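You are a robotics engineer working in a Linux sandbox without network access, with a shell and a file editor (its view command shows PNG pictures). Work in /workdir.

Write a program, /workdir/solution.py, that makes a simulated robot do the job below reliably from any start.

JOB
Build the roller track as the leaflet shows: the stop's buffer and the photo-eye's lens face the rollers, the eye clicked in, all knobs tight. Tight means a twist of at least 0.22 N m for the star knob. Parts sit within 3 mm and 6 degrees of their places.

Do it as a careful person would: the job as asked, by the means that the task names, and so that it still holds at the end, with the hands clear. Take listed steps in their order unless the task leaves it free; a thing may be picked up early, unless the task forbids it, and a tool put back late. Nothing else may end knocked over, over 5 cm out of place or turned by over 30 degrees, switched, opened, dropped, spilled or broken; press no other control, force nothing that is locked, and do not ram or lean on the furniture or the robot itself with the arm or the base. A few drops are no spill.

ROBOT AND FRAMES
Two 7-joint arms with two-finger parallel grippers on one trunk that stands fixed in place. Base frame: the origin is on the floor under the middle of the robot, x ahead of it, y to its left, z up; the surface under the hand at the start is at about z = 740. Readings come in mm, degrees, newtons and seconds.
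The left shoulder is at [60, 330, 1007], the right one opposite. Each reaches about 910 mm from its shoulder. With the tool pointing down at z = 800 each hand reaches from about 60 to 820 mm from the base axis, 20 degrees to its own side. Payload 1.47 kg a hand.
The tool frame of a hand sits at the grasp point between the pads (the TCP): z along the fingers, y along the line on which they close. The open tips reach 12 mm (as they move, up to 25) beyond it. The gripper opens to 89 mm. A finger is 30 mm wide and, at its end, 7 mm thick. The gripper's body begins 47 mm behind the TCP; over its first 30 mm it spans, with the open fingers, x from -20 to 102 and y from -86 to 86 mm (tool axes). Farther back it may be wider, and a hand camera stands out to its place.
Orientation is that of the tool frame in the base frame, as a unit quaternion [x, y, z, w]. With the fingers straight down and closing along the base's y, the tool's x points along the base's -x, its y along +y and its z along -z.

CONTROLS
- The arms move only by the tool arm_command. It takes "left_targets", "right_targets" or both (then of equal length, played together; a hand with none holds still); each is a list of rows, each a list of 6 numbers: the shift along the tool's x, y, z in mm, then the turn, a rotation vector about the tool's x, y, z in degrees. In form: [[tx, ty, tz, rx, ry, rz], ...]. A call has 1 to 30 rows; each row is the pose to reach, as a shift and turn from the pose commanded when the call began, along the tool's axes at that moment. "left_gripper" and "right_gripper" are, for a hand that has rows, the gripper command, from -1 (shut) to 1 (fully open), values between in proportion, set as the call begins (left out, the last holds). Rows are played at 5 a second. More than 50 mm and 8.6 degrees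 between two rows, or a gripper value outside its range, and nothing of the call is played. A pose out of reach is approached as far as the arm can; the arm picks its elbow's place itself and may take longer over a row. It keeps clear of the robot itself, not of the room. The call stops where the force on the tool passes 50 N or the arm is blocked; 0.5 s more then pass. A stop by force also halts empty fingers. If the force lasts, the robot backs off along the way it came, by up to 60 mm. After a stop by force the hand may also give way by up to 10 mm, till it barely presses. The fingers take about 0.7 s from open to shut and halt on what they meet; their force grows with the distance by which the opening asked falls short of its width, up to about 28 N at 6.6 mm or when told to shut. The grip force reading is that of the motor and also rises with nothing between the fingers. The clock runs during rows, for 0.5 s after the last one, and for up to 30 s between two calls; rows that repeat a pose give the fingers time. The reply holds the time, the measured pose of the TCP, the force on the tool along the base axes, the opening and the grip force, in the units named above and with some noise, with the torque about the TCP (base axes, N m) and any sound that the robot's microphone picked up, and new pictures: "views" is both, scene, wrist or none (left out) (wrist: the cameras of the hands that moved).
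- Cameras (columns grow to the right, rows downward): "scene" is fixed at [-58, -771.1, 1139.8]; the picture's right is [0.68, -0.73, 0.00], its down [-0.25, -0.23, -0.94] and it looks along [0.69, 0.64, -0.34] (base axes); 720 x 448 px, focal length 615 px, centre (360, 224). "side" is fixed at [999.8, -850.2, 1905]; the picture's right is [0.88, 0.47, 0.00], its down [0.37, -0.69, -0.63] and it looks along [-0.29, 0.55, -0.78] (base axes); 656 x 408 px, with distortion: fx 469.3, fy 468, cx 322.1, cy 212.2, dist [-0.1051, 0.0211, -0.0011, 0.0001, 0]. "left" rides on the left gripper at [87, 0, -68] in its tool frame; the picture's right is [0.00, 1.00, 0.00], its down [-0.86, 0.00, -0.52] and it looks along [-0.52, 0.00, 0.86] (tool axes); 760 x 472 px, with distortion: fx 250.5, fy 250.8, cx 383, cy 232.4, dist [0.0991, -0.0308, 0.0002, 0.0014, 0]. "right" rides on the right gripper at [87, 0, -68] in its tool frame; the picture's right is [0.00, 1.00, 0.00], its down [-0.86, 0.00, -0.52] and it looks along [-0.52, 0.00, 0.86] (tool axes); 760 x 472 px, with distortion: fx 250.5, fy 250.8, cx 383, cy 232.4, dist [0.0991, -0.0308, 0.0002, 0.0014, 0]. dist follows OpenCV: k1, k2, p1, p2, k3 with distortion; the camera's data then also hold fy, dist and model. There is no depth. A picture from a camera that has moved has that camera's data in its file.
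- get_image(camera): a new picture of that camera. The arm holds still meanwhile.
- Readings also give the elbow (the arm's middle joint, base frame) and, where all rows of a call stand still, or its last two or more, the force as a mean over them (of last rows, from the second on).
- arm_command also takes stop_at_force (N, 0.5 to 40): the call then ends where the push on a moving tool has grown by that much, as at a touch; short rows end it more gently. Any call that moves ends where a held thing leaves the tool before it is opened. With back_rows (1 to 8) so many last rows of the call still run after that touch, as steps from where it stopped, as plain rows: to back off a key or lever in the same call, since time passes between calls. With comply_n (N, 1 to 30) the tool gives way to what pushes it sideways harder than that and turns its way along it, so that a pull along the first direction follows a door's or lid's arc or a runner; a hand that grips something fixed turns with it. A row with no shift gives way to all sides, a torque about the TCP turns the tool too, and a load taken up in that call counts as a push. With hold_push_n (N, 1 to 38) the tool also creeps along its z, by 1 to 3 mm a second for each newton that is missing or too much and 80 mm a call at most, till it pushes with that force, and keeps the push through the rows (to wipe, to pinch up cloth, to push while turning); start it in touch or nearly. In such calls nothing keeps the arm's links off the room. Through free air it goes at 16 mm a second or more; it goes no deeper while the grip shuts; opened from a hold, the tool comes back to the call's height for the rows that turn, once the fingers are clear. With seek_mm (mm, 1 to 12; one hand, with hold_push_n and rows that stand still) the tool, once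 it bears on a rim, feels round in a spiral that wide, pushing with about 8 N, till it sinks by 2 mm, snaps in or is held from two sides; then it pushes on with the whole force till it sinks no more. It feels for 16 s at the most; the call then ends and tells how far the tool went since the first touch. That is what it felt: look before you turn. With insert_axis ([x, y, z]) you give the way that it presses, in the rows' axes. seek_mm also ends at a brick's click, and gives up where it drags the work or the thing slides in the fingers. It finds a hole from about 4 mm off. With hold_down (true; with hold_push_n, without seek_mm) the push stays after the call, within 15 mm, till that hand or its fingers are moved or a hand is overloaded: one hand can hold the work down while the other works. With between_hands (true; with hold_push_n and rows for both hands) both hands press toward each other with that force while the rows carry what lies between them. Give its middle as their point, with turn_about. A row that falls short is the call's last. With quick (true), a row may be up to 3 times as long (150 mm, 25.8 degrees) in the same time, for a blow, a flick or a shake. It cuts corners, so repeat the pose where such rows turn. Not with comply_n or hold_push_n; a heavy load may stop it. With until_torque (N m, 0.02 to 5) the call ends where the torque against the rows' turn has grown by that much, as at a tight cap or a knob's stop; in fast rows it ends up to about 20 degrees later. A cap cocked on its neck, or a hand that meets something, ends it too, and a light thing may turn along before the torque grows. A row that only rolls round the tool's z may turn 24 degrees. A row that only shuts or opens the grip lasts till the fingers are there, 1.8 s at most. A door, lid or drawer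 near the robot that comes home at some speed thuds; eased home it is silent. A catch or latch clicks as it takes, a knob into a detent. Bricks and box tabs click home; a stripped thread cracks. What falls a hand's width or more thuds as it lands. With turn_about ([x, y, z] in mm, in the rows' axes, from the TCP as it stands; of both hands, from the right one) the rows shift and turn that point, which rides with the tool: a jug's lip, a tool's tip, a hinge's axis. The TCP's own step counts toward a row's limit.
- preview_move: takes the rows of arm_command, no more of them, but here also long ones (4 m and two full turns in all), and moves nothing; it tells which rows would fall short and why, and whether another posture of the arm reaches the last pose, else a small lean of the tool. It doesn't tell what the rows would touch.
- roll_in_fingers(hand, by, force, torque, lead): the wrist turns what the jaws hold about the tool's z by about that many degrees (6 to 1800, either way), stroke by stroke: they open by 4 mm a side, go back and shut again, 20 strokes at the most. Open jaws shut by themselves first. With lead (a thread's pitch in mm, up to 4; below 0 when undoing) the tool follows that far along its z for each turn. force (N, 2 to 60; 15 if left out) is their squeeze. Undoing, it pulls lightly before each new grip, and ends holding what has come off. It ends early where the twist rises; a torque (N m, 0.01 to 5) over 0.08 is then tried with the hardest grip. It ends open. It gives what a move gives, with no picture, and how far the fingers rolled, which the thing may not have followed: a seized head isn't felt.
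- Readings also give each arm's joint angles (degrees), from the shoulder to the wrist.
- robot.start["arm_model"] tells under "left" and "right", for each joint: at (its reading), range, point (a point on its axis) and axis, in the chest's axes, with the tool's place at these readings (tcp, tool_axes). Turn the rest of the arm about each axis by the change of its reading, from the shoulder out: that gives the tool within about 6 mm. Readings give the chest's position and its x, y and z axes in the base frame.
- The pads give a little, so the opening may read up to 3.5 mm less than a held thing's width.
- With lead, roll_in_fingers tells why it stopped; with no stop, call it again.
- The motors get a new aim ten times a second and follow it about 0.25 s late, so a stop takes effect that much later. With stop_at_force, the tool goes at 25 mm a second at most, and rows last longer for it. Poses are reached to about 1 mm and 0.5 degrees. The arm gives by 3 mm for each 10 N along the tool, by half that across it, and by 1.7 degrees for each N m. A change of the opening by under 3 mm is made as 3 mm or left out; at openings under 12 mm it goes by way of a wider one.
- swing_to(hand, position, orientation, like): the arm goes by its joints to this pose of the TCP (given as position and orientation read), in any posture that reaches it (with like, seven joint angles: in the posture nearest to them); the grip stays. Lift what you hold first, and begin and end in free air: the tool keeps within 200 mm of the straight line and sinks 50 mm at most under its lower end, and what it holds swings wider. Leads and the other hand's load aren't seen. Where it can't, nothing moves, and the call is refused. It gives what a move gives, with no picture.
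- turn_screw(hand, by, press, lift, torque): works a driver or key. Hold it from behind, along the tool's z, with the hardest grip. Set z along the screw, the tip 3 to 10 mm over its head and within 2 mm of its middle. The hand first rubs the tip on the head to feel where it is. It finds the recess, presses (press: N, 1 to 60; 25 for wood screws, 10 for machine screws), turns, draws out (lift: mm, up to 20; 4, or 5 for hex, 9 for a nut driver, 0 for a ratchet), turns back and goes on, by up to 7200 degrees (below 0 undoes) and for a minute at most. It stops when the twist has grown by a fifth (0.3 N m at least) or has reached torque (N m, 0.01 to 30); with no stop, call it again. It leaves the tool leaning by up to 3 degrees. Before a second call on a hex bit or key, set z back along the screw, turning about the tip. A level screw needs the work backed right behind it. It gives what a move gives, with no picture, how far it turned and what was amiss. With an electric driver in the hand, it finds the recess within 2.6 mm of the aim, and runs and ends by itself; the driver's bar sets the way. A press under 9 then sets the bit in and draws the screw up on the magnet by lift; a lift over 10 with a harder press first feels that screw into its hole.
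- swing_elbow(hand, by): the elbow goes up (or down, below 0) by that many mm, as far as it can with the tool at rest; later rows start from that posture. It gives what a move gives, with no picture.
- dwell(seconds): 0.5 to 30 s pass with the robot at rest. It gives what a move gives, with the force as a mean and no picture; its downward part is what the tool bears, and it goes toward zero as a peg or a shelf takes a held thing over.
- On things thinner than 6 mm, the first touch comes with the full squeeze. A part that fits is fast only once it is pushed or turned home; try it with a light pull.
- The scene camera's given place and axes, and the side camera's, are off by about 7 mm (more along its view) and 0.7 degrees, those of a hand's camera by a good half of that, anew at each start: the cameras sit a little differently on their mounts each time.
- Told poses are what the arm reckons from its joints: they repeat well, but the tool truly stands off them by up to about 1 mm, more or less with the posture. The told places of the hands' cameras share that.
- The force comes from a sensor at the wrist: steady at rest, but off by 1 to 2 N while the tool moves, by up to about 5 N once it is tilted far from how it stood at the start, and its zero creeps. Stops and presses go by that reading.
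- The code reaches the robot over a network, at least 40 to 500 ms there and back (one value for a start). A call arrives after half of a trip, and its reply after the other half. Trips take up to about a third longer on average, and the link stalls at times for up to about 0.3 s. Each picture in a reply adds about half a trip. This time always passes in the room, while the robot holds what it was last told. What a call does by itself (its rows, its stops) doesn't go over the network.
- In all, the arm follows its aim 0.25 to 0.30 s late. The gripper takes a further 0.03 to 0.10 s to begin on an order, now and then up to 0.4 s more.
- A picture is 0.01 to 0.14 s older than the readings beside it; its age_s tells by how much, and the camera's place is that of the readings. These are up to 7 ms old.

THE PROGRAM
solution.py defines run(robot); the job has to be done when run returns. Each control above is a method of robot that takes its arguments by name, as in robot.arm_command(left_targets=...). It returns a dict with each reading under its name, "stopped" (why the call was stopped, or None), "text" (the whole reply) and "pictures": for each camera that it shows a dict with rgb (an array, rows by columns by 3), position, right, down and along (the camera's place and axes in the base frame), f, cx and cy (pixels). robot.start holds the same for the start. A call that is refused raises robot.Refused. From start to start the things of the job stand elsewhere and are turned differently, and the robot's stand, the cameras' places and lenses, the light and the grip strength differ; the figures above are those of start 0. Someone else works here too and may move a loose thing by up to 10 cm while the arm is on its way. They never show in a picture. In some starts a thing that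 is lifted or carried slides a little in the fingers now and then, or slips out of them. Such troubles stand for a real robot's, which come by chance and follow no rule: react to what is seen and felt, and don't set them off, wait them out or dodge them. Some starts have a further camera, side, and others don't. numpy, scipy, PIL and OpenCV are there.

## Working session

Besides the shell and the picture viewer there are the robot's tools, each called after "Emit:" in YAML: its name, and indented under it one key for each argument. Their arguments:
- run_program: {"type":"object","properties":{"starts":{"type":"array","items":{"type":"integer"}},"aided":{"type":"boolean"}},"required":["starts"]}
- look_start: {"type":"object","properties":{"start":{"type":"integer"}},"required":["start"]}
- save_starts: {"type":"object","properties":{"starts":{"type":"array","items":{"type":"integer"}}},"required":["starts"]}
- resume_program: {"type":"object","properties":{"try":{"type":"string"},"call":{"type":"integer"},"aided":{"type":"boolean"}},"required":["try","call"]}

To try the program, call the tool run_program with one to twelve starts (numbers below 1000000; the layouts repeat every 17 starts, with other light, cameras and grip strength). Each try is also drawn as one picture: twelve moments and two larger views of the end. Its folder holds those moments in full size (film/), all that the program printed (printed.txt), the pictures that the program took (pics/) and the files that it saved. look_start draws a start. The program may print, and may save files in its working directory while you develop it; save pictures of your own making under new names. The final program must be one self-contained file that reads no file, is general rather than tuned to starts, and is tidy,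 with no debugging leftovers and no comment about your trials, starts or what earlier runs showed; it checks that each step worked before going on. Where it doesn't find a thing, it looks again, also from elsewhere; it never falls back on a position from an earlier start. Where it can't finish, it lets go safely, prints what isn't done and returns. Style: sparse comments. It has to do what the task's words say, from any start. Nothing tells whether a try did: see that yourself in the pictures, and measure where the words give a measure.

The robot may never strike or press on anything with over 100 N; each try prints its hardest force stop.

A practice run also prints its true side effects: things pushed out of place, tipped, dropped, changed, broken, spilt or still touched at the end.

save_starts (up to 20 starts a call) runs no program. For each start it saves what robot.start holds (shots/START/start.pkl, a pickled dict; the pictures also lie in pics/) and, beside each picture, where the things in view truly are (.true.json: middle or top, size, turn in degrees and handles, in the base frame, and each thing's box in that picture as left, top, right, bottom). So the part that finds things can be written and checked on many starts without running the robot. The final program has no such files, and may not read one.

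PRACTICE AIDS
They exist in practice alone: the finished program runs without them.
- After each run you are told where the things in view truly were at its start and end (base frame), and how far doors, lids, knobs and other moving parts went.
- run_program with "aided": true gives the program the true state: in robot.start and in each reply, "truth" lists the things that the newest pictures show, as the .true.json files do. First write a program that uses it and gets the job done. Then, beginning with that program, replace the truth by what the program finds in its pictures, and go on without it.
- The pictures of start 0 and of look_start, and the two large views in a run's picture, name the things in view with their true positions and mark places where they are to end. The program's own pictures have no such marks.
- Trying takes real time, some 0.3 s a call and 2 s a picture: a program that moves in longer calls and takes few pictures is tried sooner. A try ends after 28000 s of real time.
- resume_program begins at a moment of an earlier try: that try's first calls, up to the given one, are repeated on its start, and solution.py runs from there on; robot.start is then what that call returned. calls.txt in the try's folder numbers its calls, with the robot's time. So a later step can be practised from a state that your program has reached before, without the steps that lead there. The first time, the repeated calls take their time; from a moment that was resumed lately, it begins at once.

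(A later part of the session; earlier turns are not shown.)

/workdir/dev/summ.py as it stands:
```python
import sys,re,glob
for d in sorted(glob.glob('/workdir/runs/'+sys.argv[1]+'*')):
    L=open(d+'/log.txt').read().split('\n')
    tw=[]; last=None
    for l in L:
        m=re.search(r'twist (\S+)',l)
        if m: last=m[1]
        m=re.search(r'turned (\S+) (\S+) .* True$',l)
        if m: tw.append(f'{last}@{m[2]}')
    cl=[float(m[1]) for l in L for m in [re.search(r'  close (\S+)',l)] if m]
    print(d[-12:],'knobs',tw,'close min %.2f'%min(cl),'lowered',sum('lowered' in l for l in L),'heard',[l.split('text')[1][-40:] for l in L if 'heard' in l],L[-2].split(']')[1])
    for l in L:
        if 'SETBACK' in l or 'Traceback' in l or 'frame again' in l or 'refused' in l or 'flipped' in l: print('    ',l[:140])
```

Emit:
run_program:
  starts: [2009,2012,167,178]

```text
start 2009: the program ran to its end; ended at 1474 s after 649 calls; force stops 0; side effects: none; picture: runs/026_start2009/film.png
truly, at the start (base frame, mm): track frame middle [694.0, 10.0, 802.0], turned -91.0 degrees; steel roller middle [625.0, 325.0, 770.0], turned 0.0 degrees; rubber roller middle [814.0, 358.0, 759.0], turned 172.0 degrees; steel roller middle [505.0, 325.0, 770.0], turned 0.0 degrees; steel roller middle [685.0, 325.0, 770.0], turned 0.0 degrees; steel roller middle [565.0, 325.0, 770.0], turned 0.0 degrees; end stop middle [536.0, 77.0, 773.0], turned 0.0 degrees; guide rail middle [624.0, -239.0, 749.0], turned 1.0 degrees; spacer middle [518.0, -73.0, 756.0], turned 108.0 degrees; spacer middle [817.0, -229.0, 756.0], turned 24.0 degrees; guide rail middle [696.0, -316.0, 749.0], turned 2.0 degrees; spacer middle [634.0, -477.0, 756.0], turned -115.0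 degrees; spacer middle [519.0, -461.0, 756.0], turned 41.0 degrees; photo-eye middle [501.0, -339.0, 750.0], turned 66.0 degrees; star knob middle [440.0, -119.0, 755.0], turned 43.0 degrees; star knob middle [811.0, -425.0, 755.0], turned -21.0 degrees
truly, at the end (base frame, mm): track frame middle [694.0, 10.0, 802.0], turned -91.0 degrees; steel roller middle [672.0, 31.0, 793.0], turned 89.0 degrees; rubber roller middle [672.0, 91.0, 793.0], turned 89.0 degrees; steel roller middle [669.0, -89.0, 793.0], turned 89.0 degrees; steel roller middle [674.0, 150.0, 793.0], turned 89.0 degrees; steel roller middle [670.0, -29.0, 793.0], turned 89.0 degrees; end stop middle [669.0, -138.0, 799.0], turned -91.0 degrees; guide rail middle [582.0, 33.0, 843.0], turned 89.0 degrees; spacer middle [763.0, 120.0, 818.0], turned 152.0 degrees; spacer middle [760.0, -61.0, 818.0], turned 13.0 degrees; guide rail middle [761.0, 30.0, 843.0], turned 89.0 degrees; spacer middle [583.0, 123.0, 818.0], turned 2.0 degrees; spacer middle [580.0, -57.0, 818.0], turned 40.0 degrees; photo-eye middle [797.0, -109.0, 813.0], turned -91.0 degrees; star knob middle [763.0, 119.0, 867.0], turned 42.0 degrees; star knob middle [579.0, -58.0, 867.0], turned -16.0 degrees

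start 2012: the program ran to its end; ended at 1400 s after 649 calls; force stops 0; side effects: none; picture: runs/026_start2012/film.png
truly, at the start (base frame, mm): track frame middle [621.0, 12.0, 802.0], turned -94.0 degrees; steel roller middle [591.0, 338.0, 770.0], turned -15.0 degrees; rubber roller middle [706.0, 306.0, 770.0], turned -15.0 degrees; steel roller middle [475.0, 370.0, 770.0], turned -15.0 degrees; steel roller middle [648.0, 322.0, 770.0], turned -15.0 degrees; steel roller middle [533.0, 354.0, 770.0], turned -15.0 degrees; end stop middle [409.0, -71.0, 773.0], turned -4.0 degrees; guide rail middle [566.0, -246.0, 749.0], turned 5.0 degrees; spacer middle [743.0, -400.0, 756.0], turned -146.0 degrees; spacer middle [659.0, -195.0, 756.0], turned -175.0 degrees; guide rail middle [567.0, -321.0, 749.0], turned -6.0 degrees; spacer middle [439.0, -437.0, 756.0], turned -178.0 degrees; spacer middle [397.0, -275.0, 756.0], turned -75.0 degrees; photo-eye middle [847.0, -272.0, 750.0], turned -74.0 degrees; star knob middle [691.0, -486.0, 755.0], turned -139.0 degrees; star knob middle [558.0, -414.0, 755.0], turned 133.0 degrees
truly, at the end (base frame, mm): track frame middle [621.0, 12.0, 802.0], turned -93.0 degrees; steel roller middle [599.0, 34.0, 793.0], turned -93.0 degrees; rubber roller middle [602.0, 94.0, 793.0], turned -94.0 degrees; steel roller middle [592.0, -87.0, 793.0], turned 87.0 degrees; steel roller middle [607.0, 153.0, 793.0], turned -94.0 degrees; steel roller middle [596.0, -26.0, 793.0], turned -94.0 degrees; end stop middle [589.0, -135.0, 799.0], turned -94.0 degrees; guide rail middle [689.0, 28.0, 843.0], turned 87.0 degrees; spacer middle [695.0, 118.0, 818.0], turned -104.0 degrees; spacer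 middle [504.0, -51.0, 818.0], turned 60.0 degrees; guide rail middle [510.0, 39.0, 843.0], turned 87.0 degrees; spacer middle [684.0, -62.0, 818.0], turned -122.0 degrees; spacer middle [516.0, 129.0, 818.0], turned -63.0 degrees; photo-eye middle [718.0, -112.0, 813.0], turned -93.0 degrees; star knob middle [683.0, -62.0, 867.0], turned -123.0 degrees; star knob middle [515.0, 129.0, 867.0], turned 168.0 degrees
Step 7 of 17: the photo-eye is held the wrong way round.
Step 13 of 17: the guide rail slipped out.

start 167: the program ran to its end; ended at 573 s after 236 calls; force stops 0; side effects: none; picture: runs/026_start167/film.png
truly, at the start (base frame, mm): track frame middle [664.0, 111.0, 802.0], turned -85.0 degrees; steel roller middle [650.0, 470.0, 770.0], turned 22.0 degrees; rubber roller middle [761.0, 515.0, 770.0], turned 22.0 degrees; steel roller middle [539.0, 425.0, 770.0], turned 22.0 degrees; steel roller middle [705.0, 493.0, 770.0], turned 22.0 degrees; steel roller middle [594.0, 448.0, 770.0], turned 22.0 degrees; end stop middle [469.0, 96.0, 773.0], turned 2.0 degrees; guide rail middle [689.0, -123.0, 749.0], turned 5.0 degrees; spacer middle [473.0, -77.0, 756.0], turned 69.0 degrees; spacer middle [468.0, -381.0, 756.0], turned -30.0 degrees; guide rail middle [660.0, -199.0, 749.0], turned -2.0 degrees; spacer middle [607.0, -246.0, 756.0], turned -174.0 degrees; spacer middle [898.0, -346.0, 756.0], turned 18.0 degrees; photo-eye middle [905.0, -189.0, 750.0], turned 147.0 degrees; star knob middle [457.0, -239.0, 755.0], turned -172.0 degrees; star knob middle [602.0, -378.0, 755.0], turned -15.0 degrees
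truly, at the end (base frame, mm): track frame middle [664.0, 111.0, 802.0], turned -85.0 degrees; steel roller middle [639.0, 130.0, 793.0], turned -85.0 degrees; rubber roller middle [634.0, 189.0, 793.0], turned 95.0 degrees; steel roller middle [651.0, 9.0, 793.0], turned 95.0 degrees; steel roller middle [627.0, 248.0, 793.0], turned 95.0 degrees; steel roller middle [645.0, 70.0, 793.0], turned -85.0 degrees; end stop middle [654.0, -39.0, 799.0], turned -85.0 degrees; guide rail middle [700.0, -452.0, 749.0], turned 0.0 degrees; spacer middle [473.0, -77.0, 756.0], turned 69.0 degrees; spacer middle [468.0, -381.0, 756.0], turned -30.0 degrees; guide rail middle [660.0, -199.0, 749.0], turned -2.0 degrees; spacer middle [607.0, -246.0, 756.0], turned -174.0 degrees; spacer middle [898.0, -346.0, 756.0], turned 18.0 degrees; photo-eye middle [978.0, -228.0, 750.0], turned 22.0 degrees; star knob middle [457.0, -239.0, 755.0], turned -172.0 degrees; star knob middle [602.0, -378.0, 755.0], turned -15.0 degrees
Step 7 of 17: the photo-eye is no longer between the fingers.
Step 7 of 17: the photo-eye cannot be gripped.
Step 7 of 17: the photo-eye cannot be gripped.
Step 7 of 17: the photo-eye cannot be gripped.
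Step 7 of 17: the photo-eye cannot be gripped.
Step 7 of 17: the photo-eye cannot be gripped.
Step 7 of 17: the photo-eye cannot be gripped.
Step 7 of 17: the photo-eye cannot be gripped.
Step 7 of 17: the photo-eye cannot be gripped.
Step 7 of 17: the photo-eye cannot be gripped.
Stopped, as the photo-eye cannot be gripped. Not done: photo-eye, spacer, spacer, spacer, spacer, guide rail, guide rail, star knob, star knob, star knob, star knob

start 178: the program ran to its end; ended at 1235 s after 587 calls; force stops 0; side effects: none; picture: runs/026_start178/film.png
truly, at the start (base frame, mm): track frame middle [582.0, -11.0, 802.0], turned -89.0 degrees; steel roller middle [513.0, 328.0, 770.0], turned -7.0 degrees; rubber roller middle [720.0, 304.0, 762.0], turned -100.0 degrees; steel roller middle [394.0, 343.0, 770.0], turned -7.0 degrees; steel roller middle [573.0, 321.0, 770.0], turned -7.0 degrees; steel roller middle [454.0, 336.0, 770.0], turned -7.0 degrees; end stop middle [396.0, 15.0, 773.0], turned 165.0 degrees; guide rail middle [565.0, -236.0, 749.0], turned -4.0 degrees; spacer middle [369.0, -113.0, 756.0], turned -101.0 degrees; spacer middle [559.0, -429.0, 756.0], turned 131.0 degrees; guide rail middle [609.0, -348.0, 749.0], turned -175.0 degrees; spacer middle [407.0, -551.0, 756.0], turned -129.0 degrees; spacer middle [646.0, -427.0, 756.0], turned 150.0 degrees; photo-eye middle [502.0, -483.0, 750.0], turned 7.0 degrees; star knob middle [599.0, -519.0, 755.0], turned -41.0 degrees; star knob middle [431.0, -322.0, 755.0], turned 140.0 degrees
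truly, at the end (base frame, mm): track frame middle [582.0, -11.0, 802.0], turned -89.0 degrees; steel roller middle [559.0, -51.0, 793.0], turned -89.0 degrees; rubber roller middle [557.0, 68.0, 793.0], turned -89.0 degrees; steel roller middle [558.0, 128.0, 793.0], turned -89.0 degrees; steel roller middle [559.0, -112.0, 793.0], turned -89.0 degrees; steel roller middle [558.0, 8.0, 793.0], turned -89.0 degrees; end stop middle [560.0, -161.0, 799.0], turned -89.0 degrees; guide rail middle [649.0, 10.0, 843.0], turned 90.0 degrees; spacer middle [647.0, 99.0, 818.0], turned -117.0 degrees; spacer middle [468.0, 98.0, 818.0], turned 117.0 degrees; guide rail middle [469.0, 8.0, 843.0], turned -89.0 degrees; spacer middle [650.0, -80.0, 818.0], turned -117.0 degrees; spacer middle [470.0, -83.0, 818.0], turned 166.0 degrees; photo-eye middle [688.0, -128.0, 813.0], turned -89.0 degrees; star knob middle [649.0, -80.0, 867.0], turned -35.0 degrees; star knob middle [469.0, -82.0, 867.0], turned 143.0 degrees
```

```bash
cd /workdir; ls; wc -l src/*.py; python3 dev/summ.py 026 2>&1 | tail -60
```

```text
dev
final_025.py
pics
runs
shots
solution.py
src
src_012
src_013
src_017
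src_020
src_025
start0
v
  101 src/a_geometry.py
  335 src/b_parts.py
  409 src/c_vision.py
  182 src/d_arm.py
  139 src/e_plan.py
  756 src/f_job.py
 1922 total
026_start167 knobs [] close min 0.69 lowered 6 heard []  end cpu 149.43 rss 281
     [153 323] SETBACK the photo-eye is no longer between the fingers
     [167 355] SETBACK the photo-eye cannot be gripped
     [175 381] SETBACK the photo-eye cannot be gripped
     [183 406] SETBACK the photo-eye cannot be gripped
     [191 431] SETBACK the photo-eye cannot be gripped
     [199 456] SETBACK the photo-eye cannot be gripped
     [207 482] SETBACK the photo-eye cannot be gripped
     [215 507] SETBACK the photo-eye cannot be gripped
     [224 533] SETBACK the photo-eye cannot be gripped
     [233 561] SETBACK the photo-eye cannot be gripped
026_start178 knobs ['0.34@111.60', '0.52@111.61', '0.44@111.63', '0.37@111.60'] close min 0.52 lowered 26 heard [' heard: snap']  end cpu 65.37 rss 282
26_start2009 knobs ['0.39@111.69', '0.44@111.94', '0.44@111.61', '0.35@111.61'] close min 0.51 lowered 23 heard [' heard: snap']  end cpu 66.54 rss 281
26_start2012 knobs ['0.32@111.63', '0.40@111.61', '0.33@111.62', '0.34@111.61'] close min 0.64 lowered 31 heard [' heard: snap']  end cpu 74.35 rss 280
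     [146 350] SETBACK the photo-eye is held the wrong way round
     [156 373]   elbow flipped right [-107.  -33.  162.  108.    3.   19.   20.]
     [306 685] SETBACK the guide rail slipped out
     [318 711]   elbow flipped right [ 56. -12. -68. 139.  15.  37. -77.]
```

```bash
cd /workdir; cat src/e_plan.py
```

```text
# ---------------------------------------------------------------- room to move

GRID, GRID_CORNER, GRID_SHAPE = 2.0, np.array([0.0, -900.0]), (900, 650)
HAND_BOXES = (((-24, -52, -100), (24, 52, -46)), ((-38, -54, -150), (38, 54, -100)), ((-48, -48, -290), (48, 48, -150)),
              ((-63, -20, -133), (-30, 20, -88)), ((30, -7, -140), (90, 7, -90)), ((70, -17, -104), (112, 17, -62)))
FINGER_STEPS = ((15, 7, 0, 11), (15, 12.5, 11, 38), (14, 21, 38, 50), (14, 33, 50, 62), (8, 50, 62, 95))
LEAST_PLAY, HOVER, REGRASP_COST = 3.5, 60.0, 7.0

Move = namedtuple("Move", "cost body arm grasp source target final")


def skin(low, high, step):
    axes = [np.linspace(a, b, int((abs(b - a) - 0.1) / step) + 2) for a, b in zip(low, high)]
    points = np.array(list(product(*axes)))
    return points[((points == low) | (points == high)).any(1)]


@lru_cache(None)
def hand_points(width, play):
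    """Points on the fingers, open by that much on each side of the width, and on the rest of the hand."""
    tip, inner = tip_length(width), width / 2
    steps = [skin((-half, side * inner, tip - high), (half, side * (inner + play + thick), tip - low), 7.6 + low / 7)
             for half, thick, low, high in FINGER_STEPS for side in (-1, 1)]
    return np.vstack(steps[:4]), np.vstack(steps[4:] + [skin(*box, 17 if box[0][2] > -200 else 32) for box in HAND_BOXES])


class Relief:
    """The heights of the things on the bench, widened by 0, 2, 6 and 12 mm."""

    def __init__(self, bodies):
        self.heights = np.zeros(GRID_SHAPE, np.float32)
        solids = [apply(body.pose, solid) for body in bodies for solid in body.kind.shape.solids]
        for solid in sorted(solids, key=lambda points: points[:, 2].max()):
            paint(self.heights, (solid[:, :2] - GRID_CORNER) / GRID, float(solid[:, 2].max() - BENCH))
        self.layers = cv2.merge([grown(self.heights, radius) for radius in (0, 1, 3, 6)])

    def gaps(self, poses, points):
        """For each pose and widening, the least height of the points over the things."""
        gaps = [np.zeros((0, 4))]
        for first in range(0, len(poses), 300):
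            rows = np.float32(shift(-GRID_CORNER, -BENCH) @ poses[first:first + 300])
            x, y, z = (rows[:, i] @ np.float32(np.c_[points, np.ones(len(points))].T) for i in range(3))
            under = cv2.remap(self.layers, x / GRID, y / GRID, cv2.INTER_NEAREST)
            gaps.append(np.stack([(z - under[..., i]).min(1) for i in range(4)], axis=1))
        return np.vstack(gaps)

    def crowding(self, tools, width, play=LEAST_PLAY):
        """How tight it is for the hand at these poses; infinite where it would touch something."""
        fingers, bulk = (self.gaps(tools, points) for points in hand_points(width, play))
        cost = (fingers < [3, 1.5, 1.5, 1.5]) @ [1, 5, 1.5, 0.3] + (bulk < [0, 0, 3, 10]) @ [0, 0, 6, 1.5]
        return np.where((fingers[:, 0] > 1.5) & (bulk[:, 1] > 2), cost, np.inf)


def grasp_options(arms, kind, pose, relief, rise, most=12):
    """For each arm and grasp of the part at this pose: the cost, and the twin of the pose to use."""
    tools = pose @ kind.twins @ kind.grasps[:, None]
    steep = tools[..., 2, 2] < -0.48
    costs = np.full((len(arms),) + steep.shape, np.inf)
    for arm, cost in zip(arms, costs):
        strain = np.maximum(arm.strain(tools[steep]), arm.strain(raised(tools[steep], rise)))
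        cost[steep] = strain + (tools[steep][:, 2, 1] / 0.3) ** 2
        cost[cost > np.sort(cost, axis=1)[:, :most][:, -1:]] = np.inf
    for width in np.unique(kind.widths):
        chosen = np.isfinite(costs).any(0) & (kind.widths == width)[:, None]
        costs[:, chosen] += relief.crowding(tools[chosen], width)
    return costs.min(2).ravel(), costs.argmin(2).ravel()


def free_places(arms, kind, rests, relief, bench, taken):
    """Poses in which the part can be put down on the bench for a new grasp."""
    blocked = np.ones(GRID_SHAPE, np.uint8)
    paint(blocked, (bench[:, :2] - GRID_CORNER) / GRID, 0)
    for footprint in taken:
        paint(blocked, (footprint[:, :2] - GRID_CORNER) / GRID, 1)
    from_edge = cv2.distanceTransform(1 - blocked, cv2.DIST_L2, 3) * GRID
    room = cv2.distanceTransform((relief.heights == 0).astype(np.uint8), cv2.DIST_L2, 3) * GRID
    spots = np.array(list(product(range(280, 780, 15), range(-540, 541, 15))), float)
    distances = np.array([norm(spots - arm.shoulder[:2]) for arm in arms])
    merit = (np.minimum(sample(room, (spots - GRID_CORNER) / GRID)[0], 80)
             - 0.15 * np.clip(distances.max(0) - 620, 0, 250) - 0.4 * np.maximum(distances.min(0) - 600, 0))
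    spots, places = spots[np.argsort(-merit)], []
    for rest in rests:
        upright = is_upright(kind, rest)
        for yaw in [0] if upright else range(0, 360, 45):
            footprint = apply(turn(Z * yaw) @ rest, kind.cloud)[:, :2]
            cells = (spots[:, None] + footprint - GRID_CORNER) / GRID
            free = spots[(sample(room, cells).min(1) > 14) & (sample(from_edge, cells).min(1) > 12)]
            for _ in range(16 if upright else 8):
                if len(free):
                    places.append(shift(free[0], 0) @ turn(Z * yaw) @ rest)
                    free = free[norm(free - free[0]) > 75]
    return places


def rake_options(arms, body, relief):
    """Cost, arm, opening, tool pose and way of the strokes that draw a part to where it can be gripped."""
    kind, middle, options = body.kind, body.middle(), []
    points = apply(body.pose, kind.cloud) - middle
    headings = bearing(body.pose[:3, :3] @ kind.length) + np.arange(90, 450, 180 if kind.length.any() else 30)
    insets = (9, 15) if kind.axis is None else (1.5, 9, 15)
    for heading, length in product(headings, (20, 40, 70)):
        way = turn(Z * heading)[:3, 0]
        path = np.array([shift(middle + way * along) for along in range(10, length + 1, 10)])
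        if (relief.gaps(path, 0.9 * points)[:, 0].min() < -1
                or np.isinf(grasp_options(arms, kind, shift(length * way) @ body.pose, relief, HOVER)[0].min())):
            continue
        opening = min(round(np.ptp(points @ way)) + 8, FULL_OPEN)
        for arm, inset, side, lean in product(arms, insets, (-90, 90), (0, 15, 30, 45)):
            tips = middle + way * ((points @ way).min() + inset + opening / 2) + Z * (points[:, 2].max() + 4 + lean / 4)
            tool = tool_pose(tips, heading + side, lean) @ shift(0, 0, -tip_length(opening))
            tools = np.array([tool, shift(length * way) @ tool])
            cost = np.max(arm.strain(raised(tools, HOVER)) + relief.crowding(tools, opening, 0))
            options.append((cost + length / 5 + inset / 4 + lean / 30, arm, opening, tool, length * way))
    return [option for option in options if np.isfinite(option[0])]


def plan_move(arms, body, goals, relief, places=(), later=None, skew=0):
    """The first move of the cheapest way to one of the goals, with new grasps at the given places.

    With the relief of a later time, the part is only put aside for then. With a skew, the
    closing fingers turn it by that angle."""
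    kind, count = body.kind, len(body.kind.grasps)
    handling = (kind.costs + body.wariness).ravel() + REGRASP_COST
    skewed = about(body.middle(), turn(Z * skew)) @ body.pose
    start, start_twins = grasp_options(arms, kind, skewed, relief, HOVER)
    ends = [grasp_options(arms, kind, goal, later or relief, kind.entry + 12) for goal in goals]
    ends += [grasp_options(arms, kind, place, later or relief, HOVER, 4) for place in places]
    costs, twins = map(np.array, zip(*ends))
    to_go = np.r_[np.zeros(len(goals)), np.full(len(places), np.inf)]
    for _ in range(3):
        to_go = np.minimum(to_go, (costs + handling + (costs + to_go[:, None]).min(0)).min(1))
    totals = start + handling + costs + to_go[:, None]
    totals[:len(goals)] += np.inf if later or skew else 0
    end, choice = np.unravel_index(totals.argmin(), totals.shape)
    return Move(totals[end, choice], body, arms[choice // count], choice % count,
                inv(body.pose) @ skewed @ kind.twins[start_twins[choice]],
                [*goals, *places][end] @ kind.twins[twins[end, choice]], end < len(goals))
```

```bash
cd /workdir; sed -n 1,400p src/f_job.py
```

```text
# ---------------------------------------------------------------- the job

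FRAME_SLACK, ASKEW_SLACK = [3, 3, 0.4, 0.06, 0.06, 1.5], [8, 8, 8, 8, 8, 10]
STOP_TORQUE, PROOF_TORQUE, PITCH, KNOB_WIDTH = 0.36, 0.3, 1.25, 37.3
TRIES, PERCHES = 10, (30, 66)
SEARCH_OFFSETS = ((0, 0, 0), (0, 0, 0), (0.9, 0, 0), (-0.9, 0, 0), (0, 0.9, 0), (0, -0.9, 0), (0, 0, 0.5), (0, 0, -0.5),
                  (1.3, 1.3, 0), (-1.3, -1.3, 0), (1.3, -1.3, 0), (-1.3, 1.3, 0),
                  (2.4, 0, 0), (-2.4, 0, 0), (0, 2.4, 0), (0, -2.4, 0))


class Unfinished(Exception):
    """The job cannot be finished."""


def cheapest(moves):
    return min(moves, key=lambda move: move.cost)


class Job:
    def __init__(self, robot):
        self.arms = [Arm(robot, name) for name in ("left", "right")]
        self.bodies, self.frame, self.bench, self.taken = [], None, None, []
        self.working, self.move, self.step = None, None, 0

    def loose(self, *kinds):
        return [body for body in self.bodies if body.kind in kinds and body.seat is None]

    def missing(self, kind):
        return kind.count - sum(body.kind is kind for body in self.bodies)

    def others(self, body):
        return [other for other in self.bodies if other is not body]

    def relief(self, without=None):
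        return Relief(self.others(without))

    # ------------------------------------------------------------ getting about

    def route(self, arm, goal):
        """A way to the goal that keeps the hand and its load clear of everything."""
        relief, points, margin = self.relief(arm.load), arm.hull(), 24 if arm.load else 12
        best, best_gap = None, -np.inf
        for inward, height in product((0, 70, 140, 220), range(800, 1085, 25)):
            corners = []
            for pose in (arm.aim, goal):
                pull = inward * unit((arm.shoulder - pose[:3, 3]) * [1, 1, 0]) * (pose[0, 3] > 560)
                corners.append(arm.in_reach(shift(pull + Z * max(height - pose[2, 3], 0)) @ pose))
            across = [arm.in_reach(pose) for pose in arm.sweep(*corners)]
            fine = np.array([blend(a, b, s) for a, b in zip(corners[:1] + across, across) for s in (0.3, 0.65, 1)])
            slopes = np.array([blend(a, b, s) for a, b in zip((arm.aim, goal), corners) for s in np.arange(1, 9) / 8])
            floor = relief.gaps(np.array([arm.aim, goal]), points)[:, 0].min()
            gap = min(relief.gaps(fine, points)[:, 3].min() - margin,
                      (fine[:, 2] @ np.c_[points, np.ones(len(points))].T).min() - BENCH - 48,
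                      relief.gaps(slopes, points)[:, 0].min() - min(floor, 5) + 1)
            if gap > best_gap:
                best_gap, best = gap, [pose for a, b in zip(corners[:1] + across, across) for pose in arm.line(a, b, 45)]
                if norm((corners[0] - arm.aim)[:3, 3]) > 2:
                    best = arm.line(arm.aim, corners[0], 35) + corners[:1] + best
                if norm((corners[1] - goal)[:3, 3]) > 2:
                    best = best + corners[1:] + arm.line(corners[1], goal, 25)
            if gap > 0:
                break
        log("  route", arm.name, goal[:3, 3], "inward", inward, "height", height, "gap", best_gap, len(best))  # dev
        if best_gap < -3 - margin:
            raise Setback("there is no clear way")
        return best + [goal]

    def travel(self, arm, goal, opening=FULL_OPEN):
        if self.working not in (None, arm):
            self.park(self.working)
        self.working = arm
        if not arm.load:
            arm.opening = opening
        arm.raise_elbow()
        arrived = arm.follow(self.route(arm, goal))
        self.check_load(arm)
        if not arrived:
            raise Setback("the hand was stopped on its way")
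        arm.confirm(goal, 15)

    def park(self, arm):
        self.travel(arm, arm.home())
        if abs(arm.joints[2]) > 15:
            arm.swing(arm.home())

    def check_load(self, arm):
        if arm.load:
            arm.load.pose = arm.pose @ arm.held
            if abs(arm.width - arm.load_width) > 4:
                raise Setback(f"the {arm.load.kind.name} slipped out")

    # ------------------------------------------------------------ looking

    def overview(self, arm, extra=False):
        side = arm.side
        if extra:
            return [tool_pose([260, 480 * side, 930], 180, 5), tool_pose([480, 560 * side, 920], 180 + 30 * side, 25),
                    tool_pose([720, 480 * side, 900], 180, 35), tool_pose([330, 150 * side, 930], 180 - 60 * side, 10)]
        return [tool_pose([500, 400 * side, 950], 180, 25), tool_pose([650, 400 * side, 950], 180, 33),
                tool_pose([470, 130 * side, 960], 180 - 20 * side, 25)]

    def frame_view(self, arm, place):
        x, y, side = place[0], place[1], arm.side
        return [tool_pose([x - 40, y + 60 * side, 940], 90 * side, 10),
                tool_pose([x - 40, y + 120 * side, 940], -90 * side, 10),
                tool_pose([x, y + 40 * side, 930], 180 - 25 * side, 25),
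                tool_pose([x + 50, y + 100 * side, 915], 180 - 25 * side, 30)]

    def tour(self, arm, poses):
        """Pictures from those of the poses that the hand can get to."""
        views, relief = [], self.relief(arm.load)
        points = arm.hull() if arm.load else np.vstack(hand_points(FULL_OPEN, 3))
        for pose in map(arm.in_reach, poses):
            with suppress(Setback):
                gap = relief.gaps(pose[None], points)[0, 3]
                self.travel(arm, arm.in_reach(raised(pose, max(12 - gap, 0))))
                views.append(arm.look())
        return views

    def survey(self):
        views = []
        for arm in self.arms:
            arm.swing(arm.home())
            views.append(arm.look())
        for arm in self.arms:
            views += self.tour(arm, self.overview(arm))
            for hunch in frame_hunches(views)[:1]:
                views += self.tour(arm, self.frame_view(arm, hunch[:3, 3]))
        for arm in self.arms[::-1]:
            if not self.find_frame(views):
                views += self.tour(arm, self.overview(arm, True))
        if not self.find_frame(views):
            raise Unfinished("the track frame was not found")
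        x, y = self.frame.pose[:2, 3]
        behind = (np.array([x + 100, y - 400]), np.array([x + 600, y + 400]))
        self.bodies += find(LEAFLET, views, self.bodies, None, 1, behind)
        self.bodies += find(RACK, views, self.bodies, None, 1)
        self.find_parts(views)
        for arm in self.arms[::-1]:
            if any(self.missing(kind) for kind in PARTS):
                views += self.tour(arm, self.overview(arm, True))
                self.find_parts(views)
        for body in self.loose(*PARTS):
            body.oriented = body.oriented or orient(body, views, self.bodies)
            refit(body, nearest_views(views, body.middle()) or views, self.bodies, resting_slack(body.kind))
        for body in self.bodies: log("have", body.kind.name, body.middle(), bearing(body.pose[:, 0]))  # dev

    def find_frame(self, views):
        guesses = [] if self.frame else [Body(FRAME, pose) for pose in frame_hunches(views)]
        guesses.sort(key=lambda body: -fit(body, views, [], resting_slack(), (20, 14, 10, 7)))
        for guess in guesses:
            calibrate(guess, views)
            frame = max((Body(FRAME, guess.pose @ change) for change in FRAME_LOOKALIKES),
                        key=lambda body: fit(body, views, [], FRAME_SLACK, (4, 2.5, 2)))
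            score = calibrate(frame, views)
            log("frame", score, frame.pose[:3, 3], bearing(frame.pose[:, 0]))  # dev
            if score > 0.62:
                self.frame, self.bodies = frame, [frame]
                break
            uncalibrate(views)
        return self.frame is not None

    def find_parts(self, views):
        self.bench = bench_outline(views)
        for kind in PARTS:
            if self.missing(kind):
                usual = kind.rests[:2 if kind in (STEEL, RUBBER) else 1]
                self.bodies += find(kind, views, self.bodies, self.bench, self.missing(kind), rests=usual)

    def locate(self, body, views):
        """Brings a loose part's pose up to date; gives how well it fits the pictures."""
        before, others = body.pose, self.others(body)
        score = refit(body, views, others, resting_slack())
        if score < 0.3:
            body.pose = before
        area, thorough = around(body.middle(), 130), len(views) > 1
        for rival in find(body.kind, views, others, self.bench, 1, area, thorough=thorough) if score < 0.62 else ():
            better = refit(rival, views, others, resting_slack())
            log("  rival", body.kind.name, score, better, rival.middle() - body.middle())  # dev
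            if better > max(score + 0.08, 0.5):
                body.pose, body.oriented, score = rival.pose, rival.oriented, better
        return score

    def inspect(self, place):
        """Looks at a place from three sides and locates the loose parts that lie there."""
        arm = min(self.arms, key=lambda arm: norm(arm.shoulder - place))
        ahead = shift(place[:2], 0) @ turn(Z * bearing(place - arm.shoulder))
        views = self.tour(arm, [ahead @ tool_pose([-50 - abs(yaw) / 3, -1.3 * yaw, 895], 180 + yaw, 22)
                                for yaw in (-50, 0, 50)])
        for body in self.loose(*PARTS):
            near = nearest_views(views, body.middle())
            if near and norm(apply(body.pose, body.kind.cloud)[:, :2] - place[:2]).min() < 140:
                before = body.middle()  # dev
                self.locate(body, near)
                log("  inspected", body.kind.name, body.middle(), body.middle() - before)  # dev
        return views

    def search(self, kind, near=None):
        """Looks for a missing part near the given place, then all over the bench, and at last on top of things."""
        def spotted(views, area=WORK_AREA, rests=None):
            for slack in (None, ASKEW_SLACK) if views else ():
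                for body in find(kind, views, self.bodies, self.bench, 1, area, rests, slack, thorough=True):
                    log("search", kind.name, body.middle(), rotvec_of(body.pose).round(), slack, refit(Body(kind, body.pose), nearest_views(views, body.middle()), self.bodies, FRAME_SLACK))  # dev
                    self.bodies.append(body)
                    body.oriented = body.oriented or orient(body, views, self.bodies)
                    return True
            log("search", kind.name, "nothing")  # dev
            return False

        every_view = [] if near is None else self.inspect(near)
        if every_view and spotted(every_view, around(near, 260)):
            return
        for arm in sorted(self.arms, key=lambda arm: arm is not self.working):
            for poses in (self.overview(arm), self.frame_view(arm, self.frame.pose[:3, 3]), self.overview(arm, True)):
                new = self.tour(arm, poses)
                every_view += new
                if spotted(new):
                    return
        spotted(every_view, rests=[raised(rest, height) for rest in kind.rests for height in PERCHES])

    def look_for(self, body):
        if body in self.bodies:
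            self.bodies.remove(body)
            self.search(body.kind, body.middle())

    def place_frame(self, pose):
        self.frame.pose = levelled(pose)
        for body in self.bodies:
            if body.seat is not None:
                body.pose = self.frame.pose @ body.seat

    def find_frame_again(self):
        arm, before = self.working, self.frame.pose
        views = self.tour(arm, [tool_pose(before[:3, 3] + [-60, 60 * arm.side, 250], 180 + yaw, 20) for yaw in (-40, 0, 40)])
        trials = [(0.5, before)]
        guesses = [before] + frame_hunches(views, around(before[:3, 3], 330)) if views else []
        for pose in [guess for guess in guesses if guess[:, 0] @ before[:, 0] > 0]:
            for reaches in ((20, 14), (10, 7), (4, 2.5, 2)):
                self.place_frame(pose)
                score, pose = fit(self.frame, views, self.bodies, resting_slack(), reaches), self.frame.pose
            trials.append((score, pose))
        score, pose = max(trials, key=lambda trial: trial[0])
        log("frame again", score, (inv(before) @ pose)[:3, 3], rotvec_of(inv(before) @ pose))  # dev
        self.place_frame(pose)

    def track_frame(self, view):
        """Refines the frame's place, and gives it as this view shows it."""
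        before = self.frame.pose
        if len(view.visible_edges(self.frame, self.bodies)[0]) < 40:
            return before
        rails = [body for body in self.bodies if body.kind is RAIL and body.step in range(self.step)]
        score = fit(self.frame, [view], self.bodies, FRAME_SLACK, (8, 4, 2.5, 2), riders=rails)
        log("  frame", score, (inv(before) @ self.frame.pose)[:3, 3], rotvec_of(inv(before) @ self.frame.pose))  # dev
        if score < 0.45:
            self.place_frame(before)
            self.find_frame_again()
            raise Setback("the frame was not where it had been")
        seen = self.frame.pose
        self.place_frame(seen)
        return seen

    def is_reversed(self, body, view):
        """Tells whether the part's marks show it the other way round than it was taken to be."""
        before = body.pose
        if body.kind is EYE and orient(body, [view], self.bodies):
            body.oriented = True
        else:
            body.pose = before
        return norm(rotvec_of(inv(before) @ body.pose)) > 90

    def measure_load(self, arm):
        """Finds how the part sits between the fingers; gives the picture."""
        view = arm.look()
        self.check_load(arm)
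        body = arm.load
        score = fit_in_hand(body, view, apply(arm.pose, Z * (tip_length(arm.load_width) - 6)))
        log("  load", score, body.middle() - apply(arm.pose @ arm.held, body.kind.middle), rotvec_of(inv(arm.pose) @ body.pose @ inv(arm.held)))  # dev
        arm.load_seen = score > 0.5
        if not arm.load_seen:
            body.pose = arm.pose @ arm.held
        backward = arm.load_seen and self.is_reversed(body, view)
        arm.held = inv(arm.pose) @ body.pose
        if backward:
            raise Setback(f"the {body.kind.name} is held the wrong way round")
        return view

    def identify(self, body):
        """Looks at a part from its corners until it is known which way round it lies."""
        views, relief = [], self.relief()
        for yaw in bearing(body.pose[:, 1]) + np.array([45, 225, 135, 315, 0, 180, 90, 270]):
            options = [(arm, shift(body.middle()) @ turn(Z * yaw) @ tool_pose([back, 0, height], 0, lean))
                       for arm in self.arms for back, height, lean in
                       ((0, 70, 0), (0, 70, -15), (30, 90, 0), (-60, 90, -15), (-170, 80, 60))]
            costs = [arm.strain(pose) + relief.crowding(pose[None], FULL_OPEN, 10)[0] for arm, pose in options]
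            arm, pose = options[np.argmin(costs)]
            new = self.tour(arm, [pose]) if np.isfinite(min(costs)) else []
            views += new
            if new and self.locate(body, views) < 0.4:
                self.look_for(body)
                raise Setback(f"the {body.kind.name} was not where it had been")
            if new and orient(body, views, self.bodies):
                body.oriented = True
                return

    # ------------------------------------------------------------ handling

    def widest_play(self, body, tool, width):
        relief = self.relief(body)
        least = relief.crowding(tool[None], width)[0]
        for play in (14, 9, 6):
            if width + 2 * play < FULL_OPEN and relief.crowding(tool[None], width, play)[0] <= least + 0.5 < np.inf:
                return play
        return LEAST_PLAY

    def pick(self, move):
        arm, body, kind = move.arm, move.body, move.body.kind
        grasp, width = kind.grasps[move.grasp], kind.widths[move.grasp]
        planned, self.move = body.pose @ move.source @ grasp, move
        self.travel(arm, raised(planned, HOVER))
        view, lost = arm.look(), False
        score = -1  # dev
        if not view.is_screened(body, self.bodies):
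            score = self.locate(body, [view])
            lost = score < 0.3
            if score > 0.45:
                self.is_reversed(body, view)
        tool = body.pose @ move.source @ grasp
        log("  seen", kind.name, score, (tool - planned)[:3, 3], rotvec_of(tool @ inv(planned)))  # dev
        if lost or norm((tool - planned)[:3, 3]) > 12 or norm(rotvec_of(inv(planned) @ tool)) > 10:
            self.move = None
            if lost:
                self.look_for(body)
            raise Setback(f"the {kind.name} was not where it had been")
        arm.opening = width + 2 * self.widest_play(body, tool, width)
        arm.move(raised(tool, 40), rest=2)
        if not arm.lower(tool, 7):
            raise Setback("the fingers met something")
        arm.confirm(tool, 3.5)
        before = body.pose
        score = self.locate(body, [arm.look()])
        log("  close", score, (body.pose - before)[:3, 3], rotvec_of(body.pose @ inv(before)))  # dev
        if score > 0.5 and norm(body.middle() - apply(before, kind.middle)) > 12:
            raise Setback(f"the {kind.name} is no longer between the fingers")
        body.pose = before
        arm.grip(0, 3)
        log("  gripped", arm.width, (arm.pose - tool)[:3, 3], arm.force)  # dev
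        if abs(arm.width - width + 1) > 3:
            raise Setback(f"the fingers missed the {kind.name}")
        arm.load, arm.held, arm.load_width = body, inv(grasp), width
        on_frame = apply(body.pose, kind.cloud)[:, 2].min() > BENCH + 20
        free = arm.lift(kind.entry + 10 if on_frame else 15)
        mischief(self, arm)  # dev
        self.check_load(arm)
        if not free:
            self.let_go(arm)
            raise Setback(f"the {kind.name} is stuck")

    def let_go(self, arm):
        body, closing = arm.load, arm.pose[:3, 1]
        body.pose = arm.pose @ arm.held
        arm.load = None
        arm.grip(arm.load_width + 2 * min(6, self.widest_play(body, arm.pose, arm.load_width)))
        arm.move(arm.in_reach(shift(45 * unit(Z - closing * closing[2])) @ arm.aim), 15, 0)

    def put_down(self, arm, place):
        self.travel(arm, raised(place @ inv(arm.held), HOVER))
        self.measure_load(arm)
        tool = place @ inv(arm.held)
        arm.move(raised(tool, 45))
        arm.lower(raised(tool, -12), 4, (12,))
        self.check_load(arm)
        log("  put down", (arm.pose - tool)[:3, 3], arm.force)  # dev
        if arm.pose[2, 3] - tool[2, 3] > 8:
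            self.measure_load(arm)
            if arm.load_seen and arm.load.middle()[2] > apply(place, arm.load.kind.middle)[2] + 8:
                self.taken.append(apply(place, arm.load.kind.cloud))
                raise Setback("the place is not free")
        body = arm.load
        self.let_go(arm)
        body.pose = shift(body.middle()[:2] - apply(place, body.kind.middle)[:2], 0) @ place
        if not arm.load_seen:
            self.look_for(body)
        elif body.toppled():
            self.inspect(body.middle())

    def set_aside(self, arm):
        """Puts the load on a free place that the present grasp allows."""
        body, relief = arm.load, self.relief(arm.load)
        places = np.array([place @ twin for place in self.staging_places(body, relief, True)
                           for twin in (EYE.flips if body.kind is EYE else body.kind.twins)]).reshape(-1, 4, 4)
        tools = places @ inv(arm.held)
        costs = np.maximum(arm.strain(tools), arm.strain(raised(tools, HOVER))) + (tools[:, 2, 1] / 0.15) ** 2
        costs += 6 * (1 + tools[:, 2, 2]) + 15 * np.array([Body(body.kind, place).toppled() for place in places])
        costs += 9 * (norm(tools[:, :2, 3] - arm.pose[:2, 3]) < 30)
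        best = np.argsort(costs)[:300]
        costs = costs[best] + relief.crowding(raised(tools[best], 6), arm.load_width)
        if not np.isfinite(costs).any():
            raise Setback(f"there is no place for the {body.kind.name}")
        self.put_down(arm, places[best[costs.argmin()]])
```

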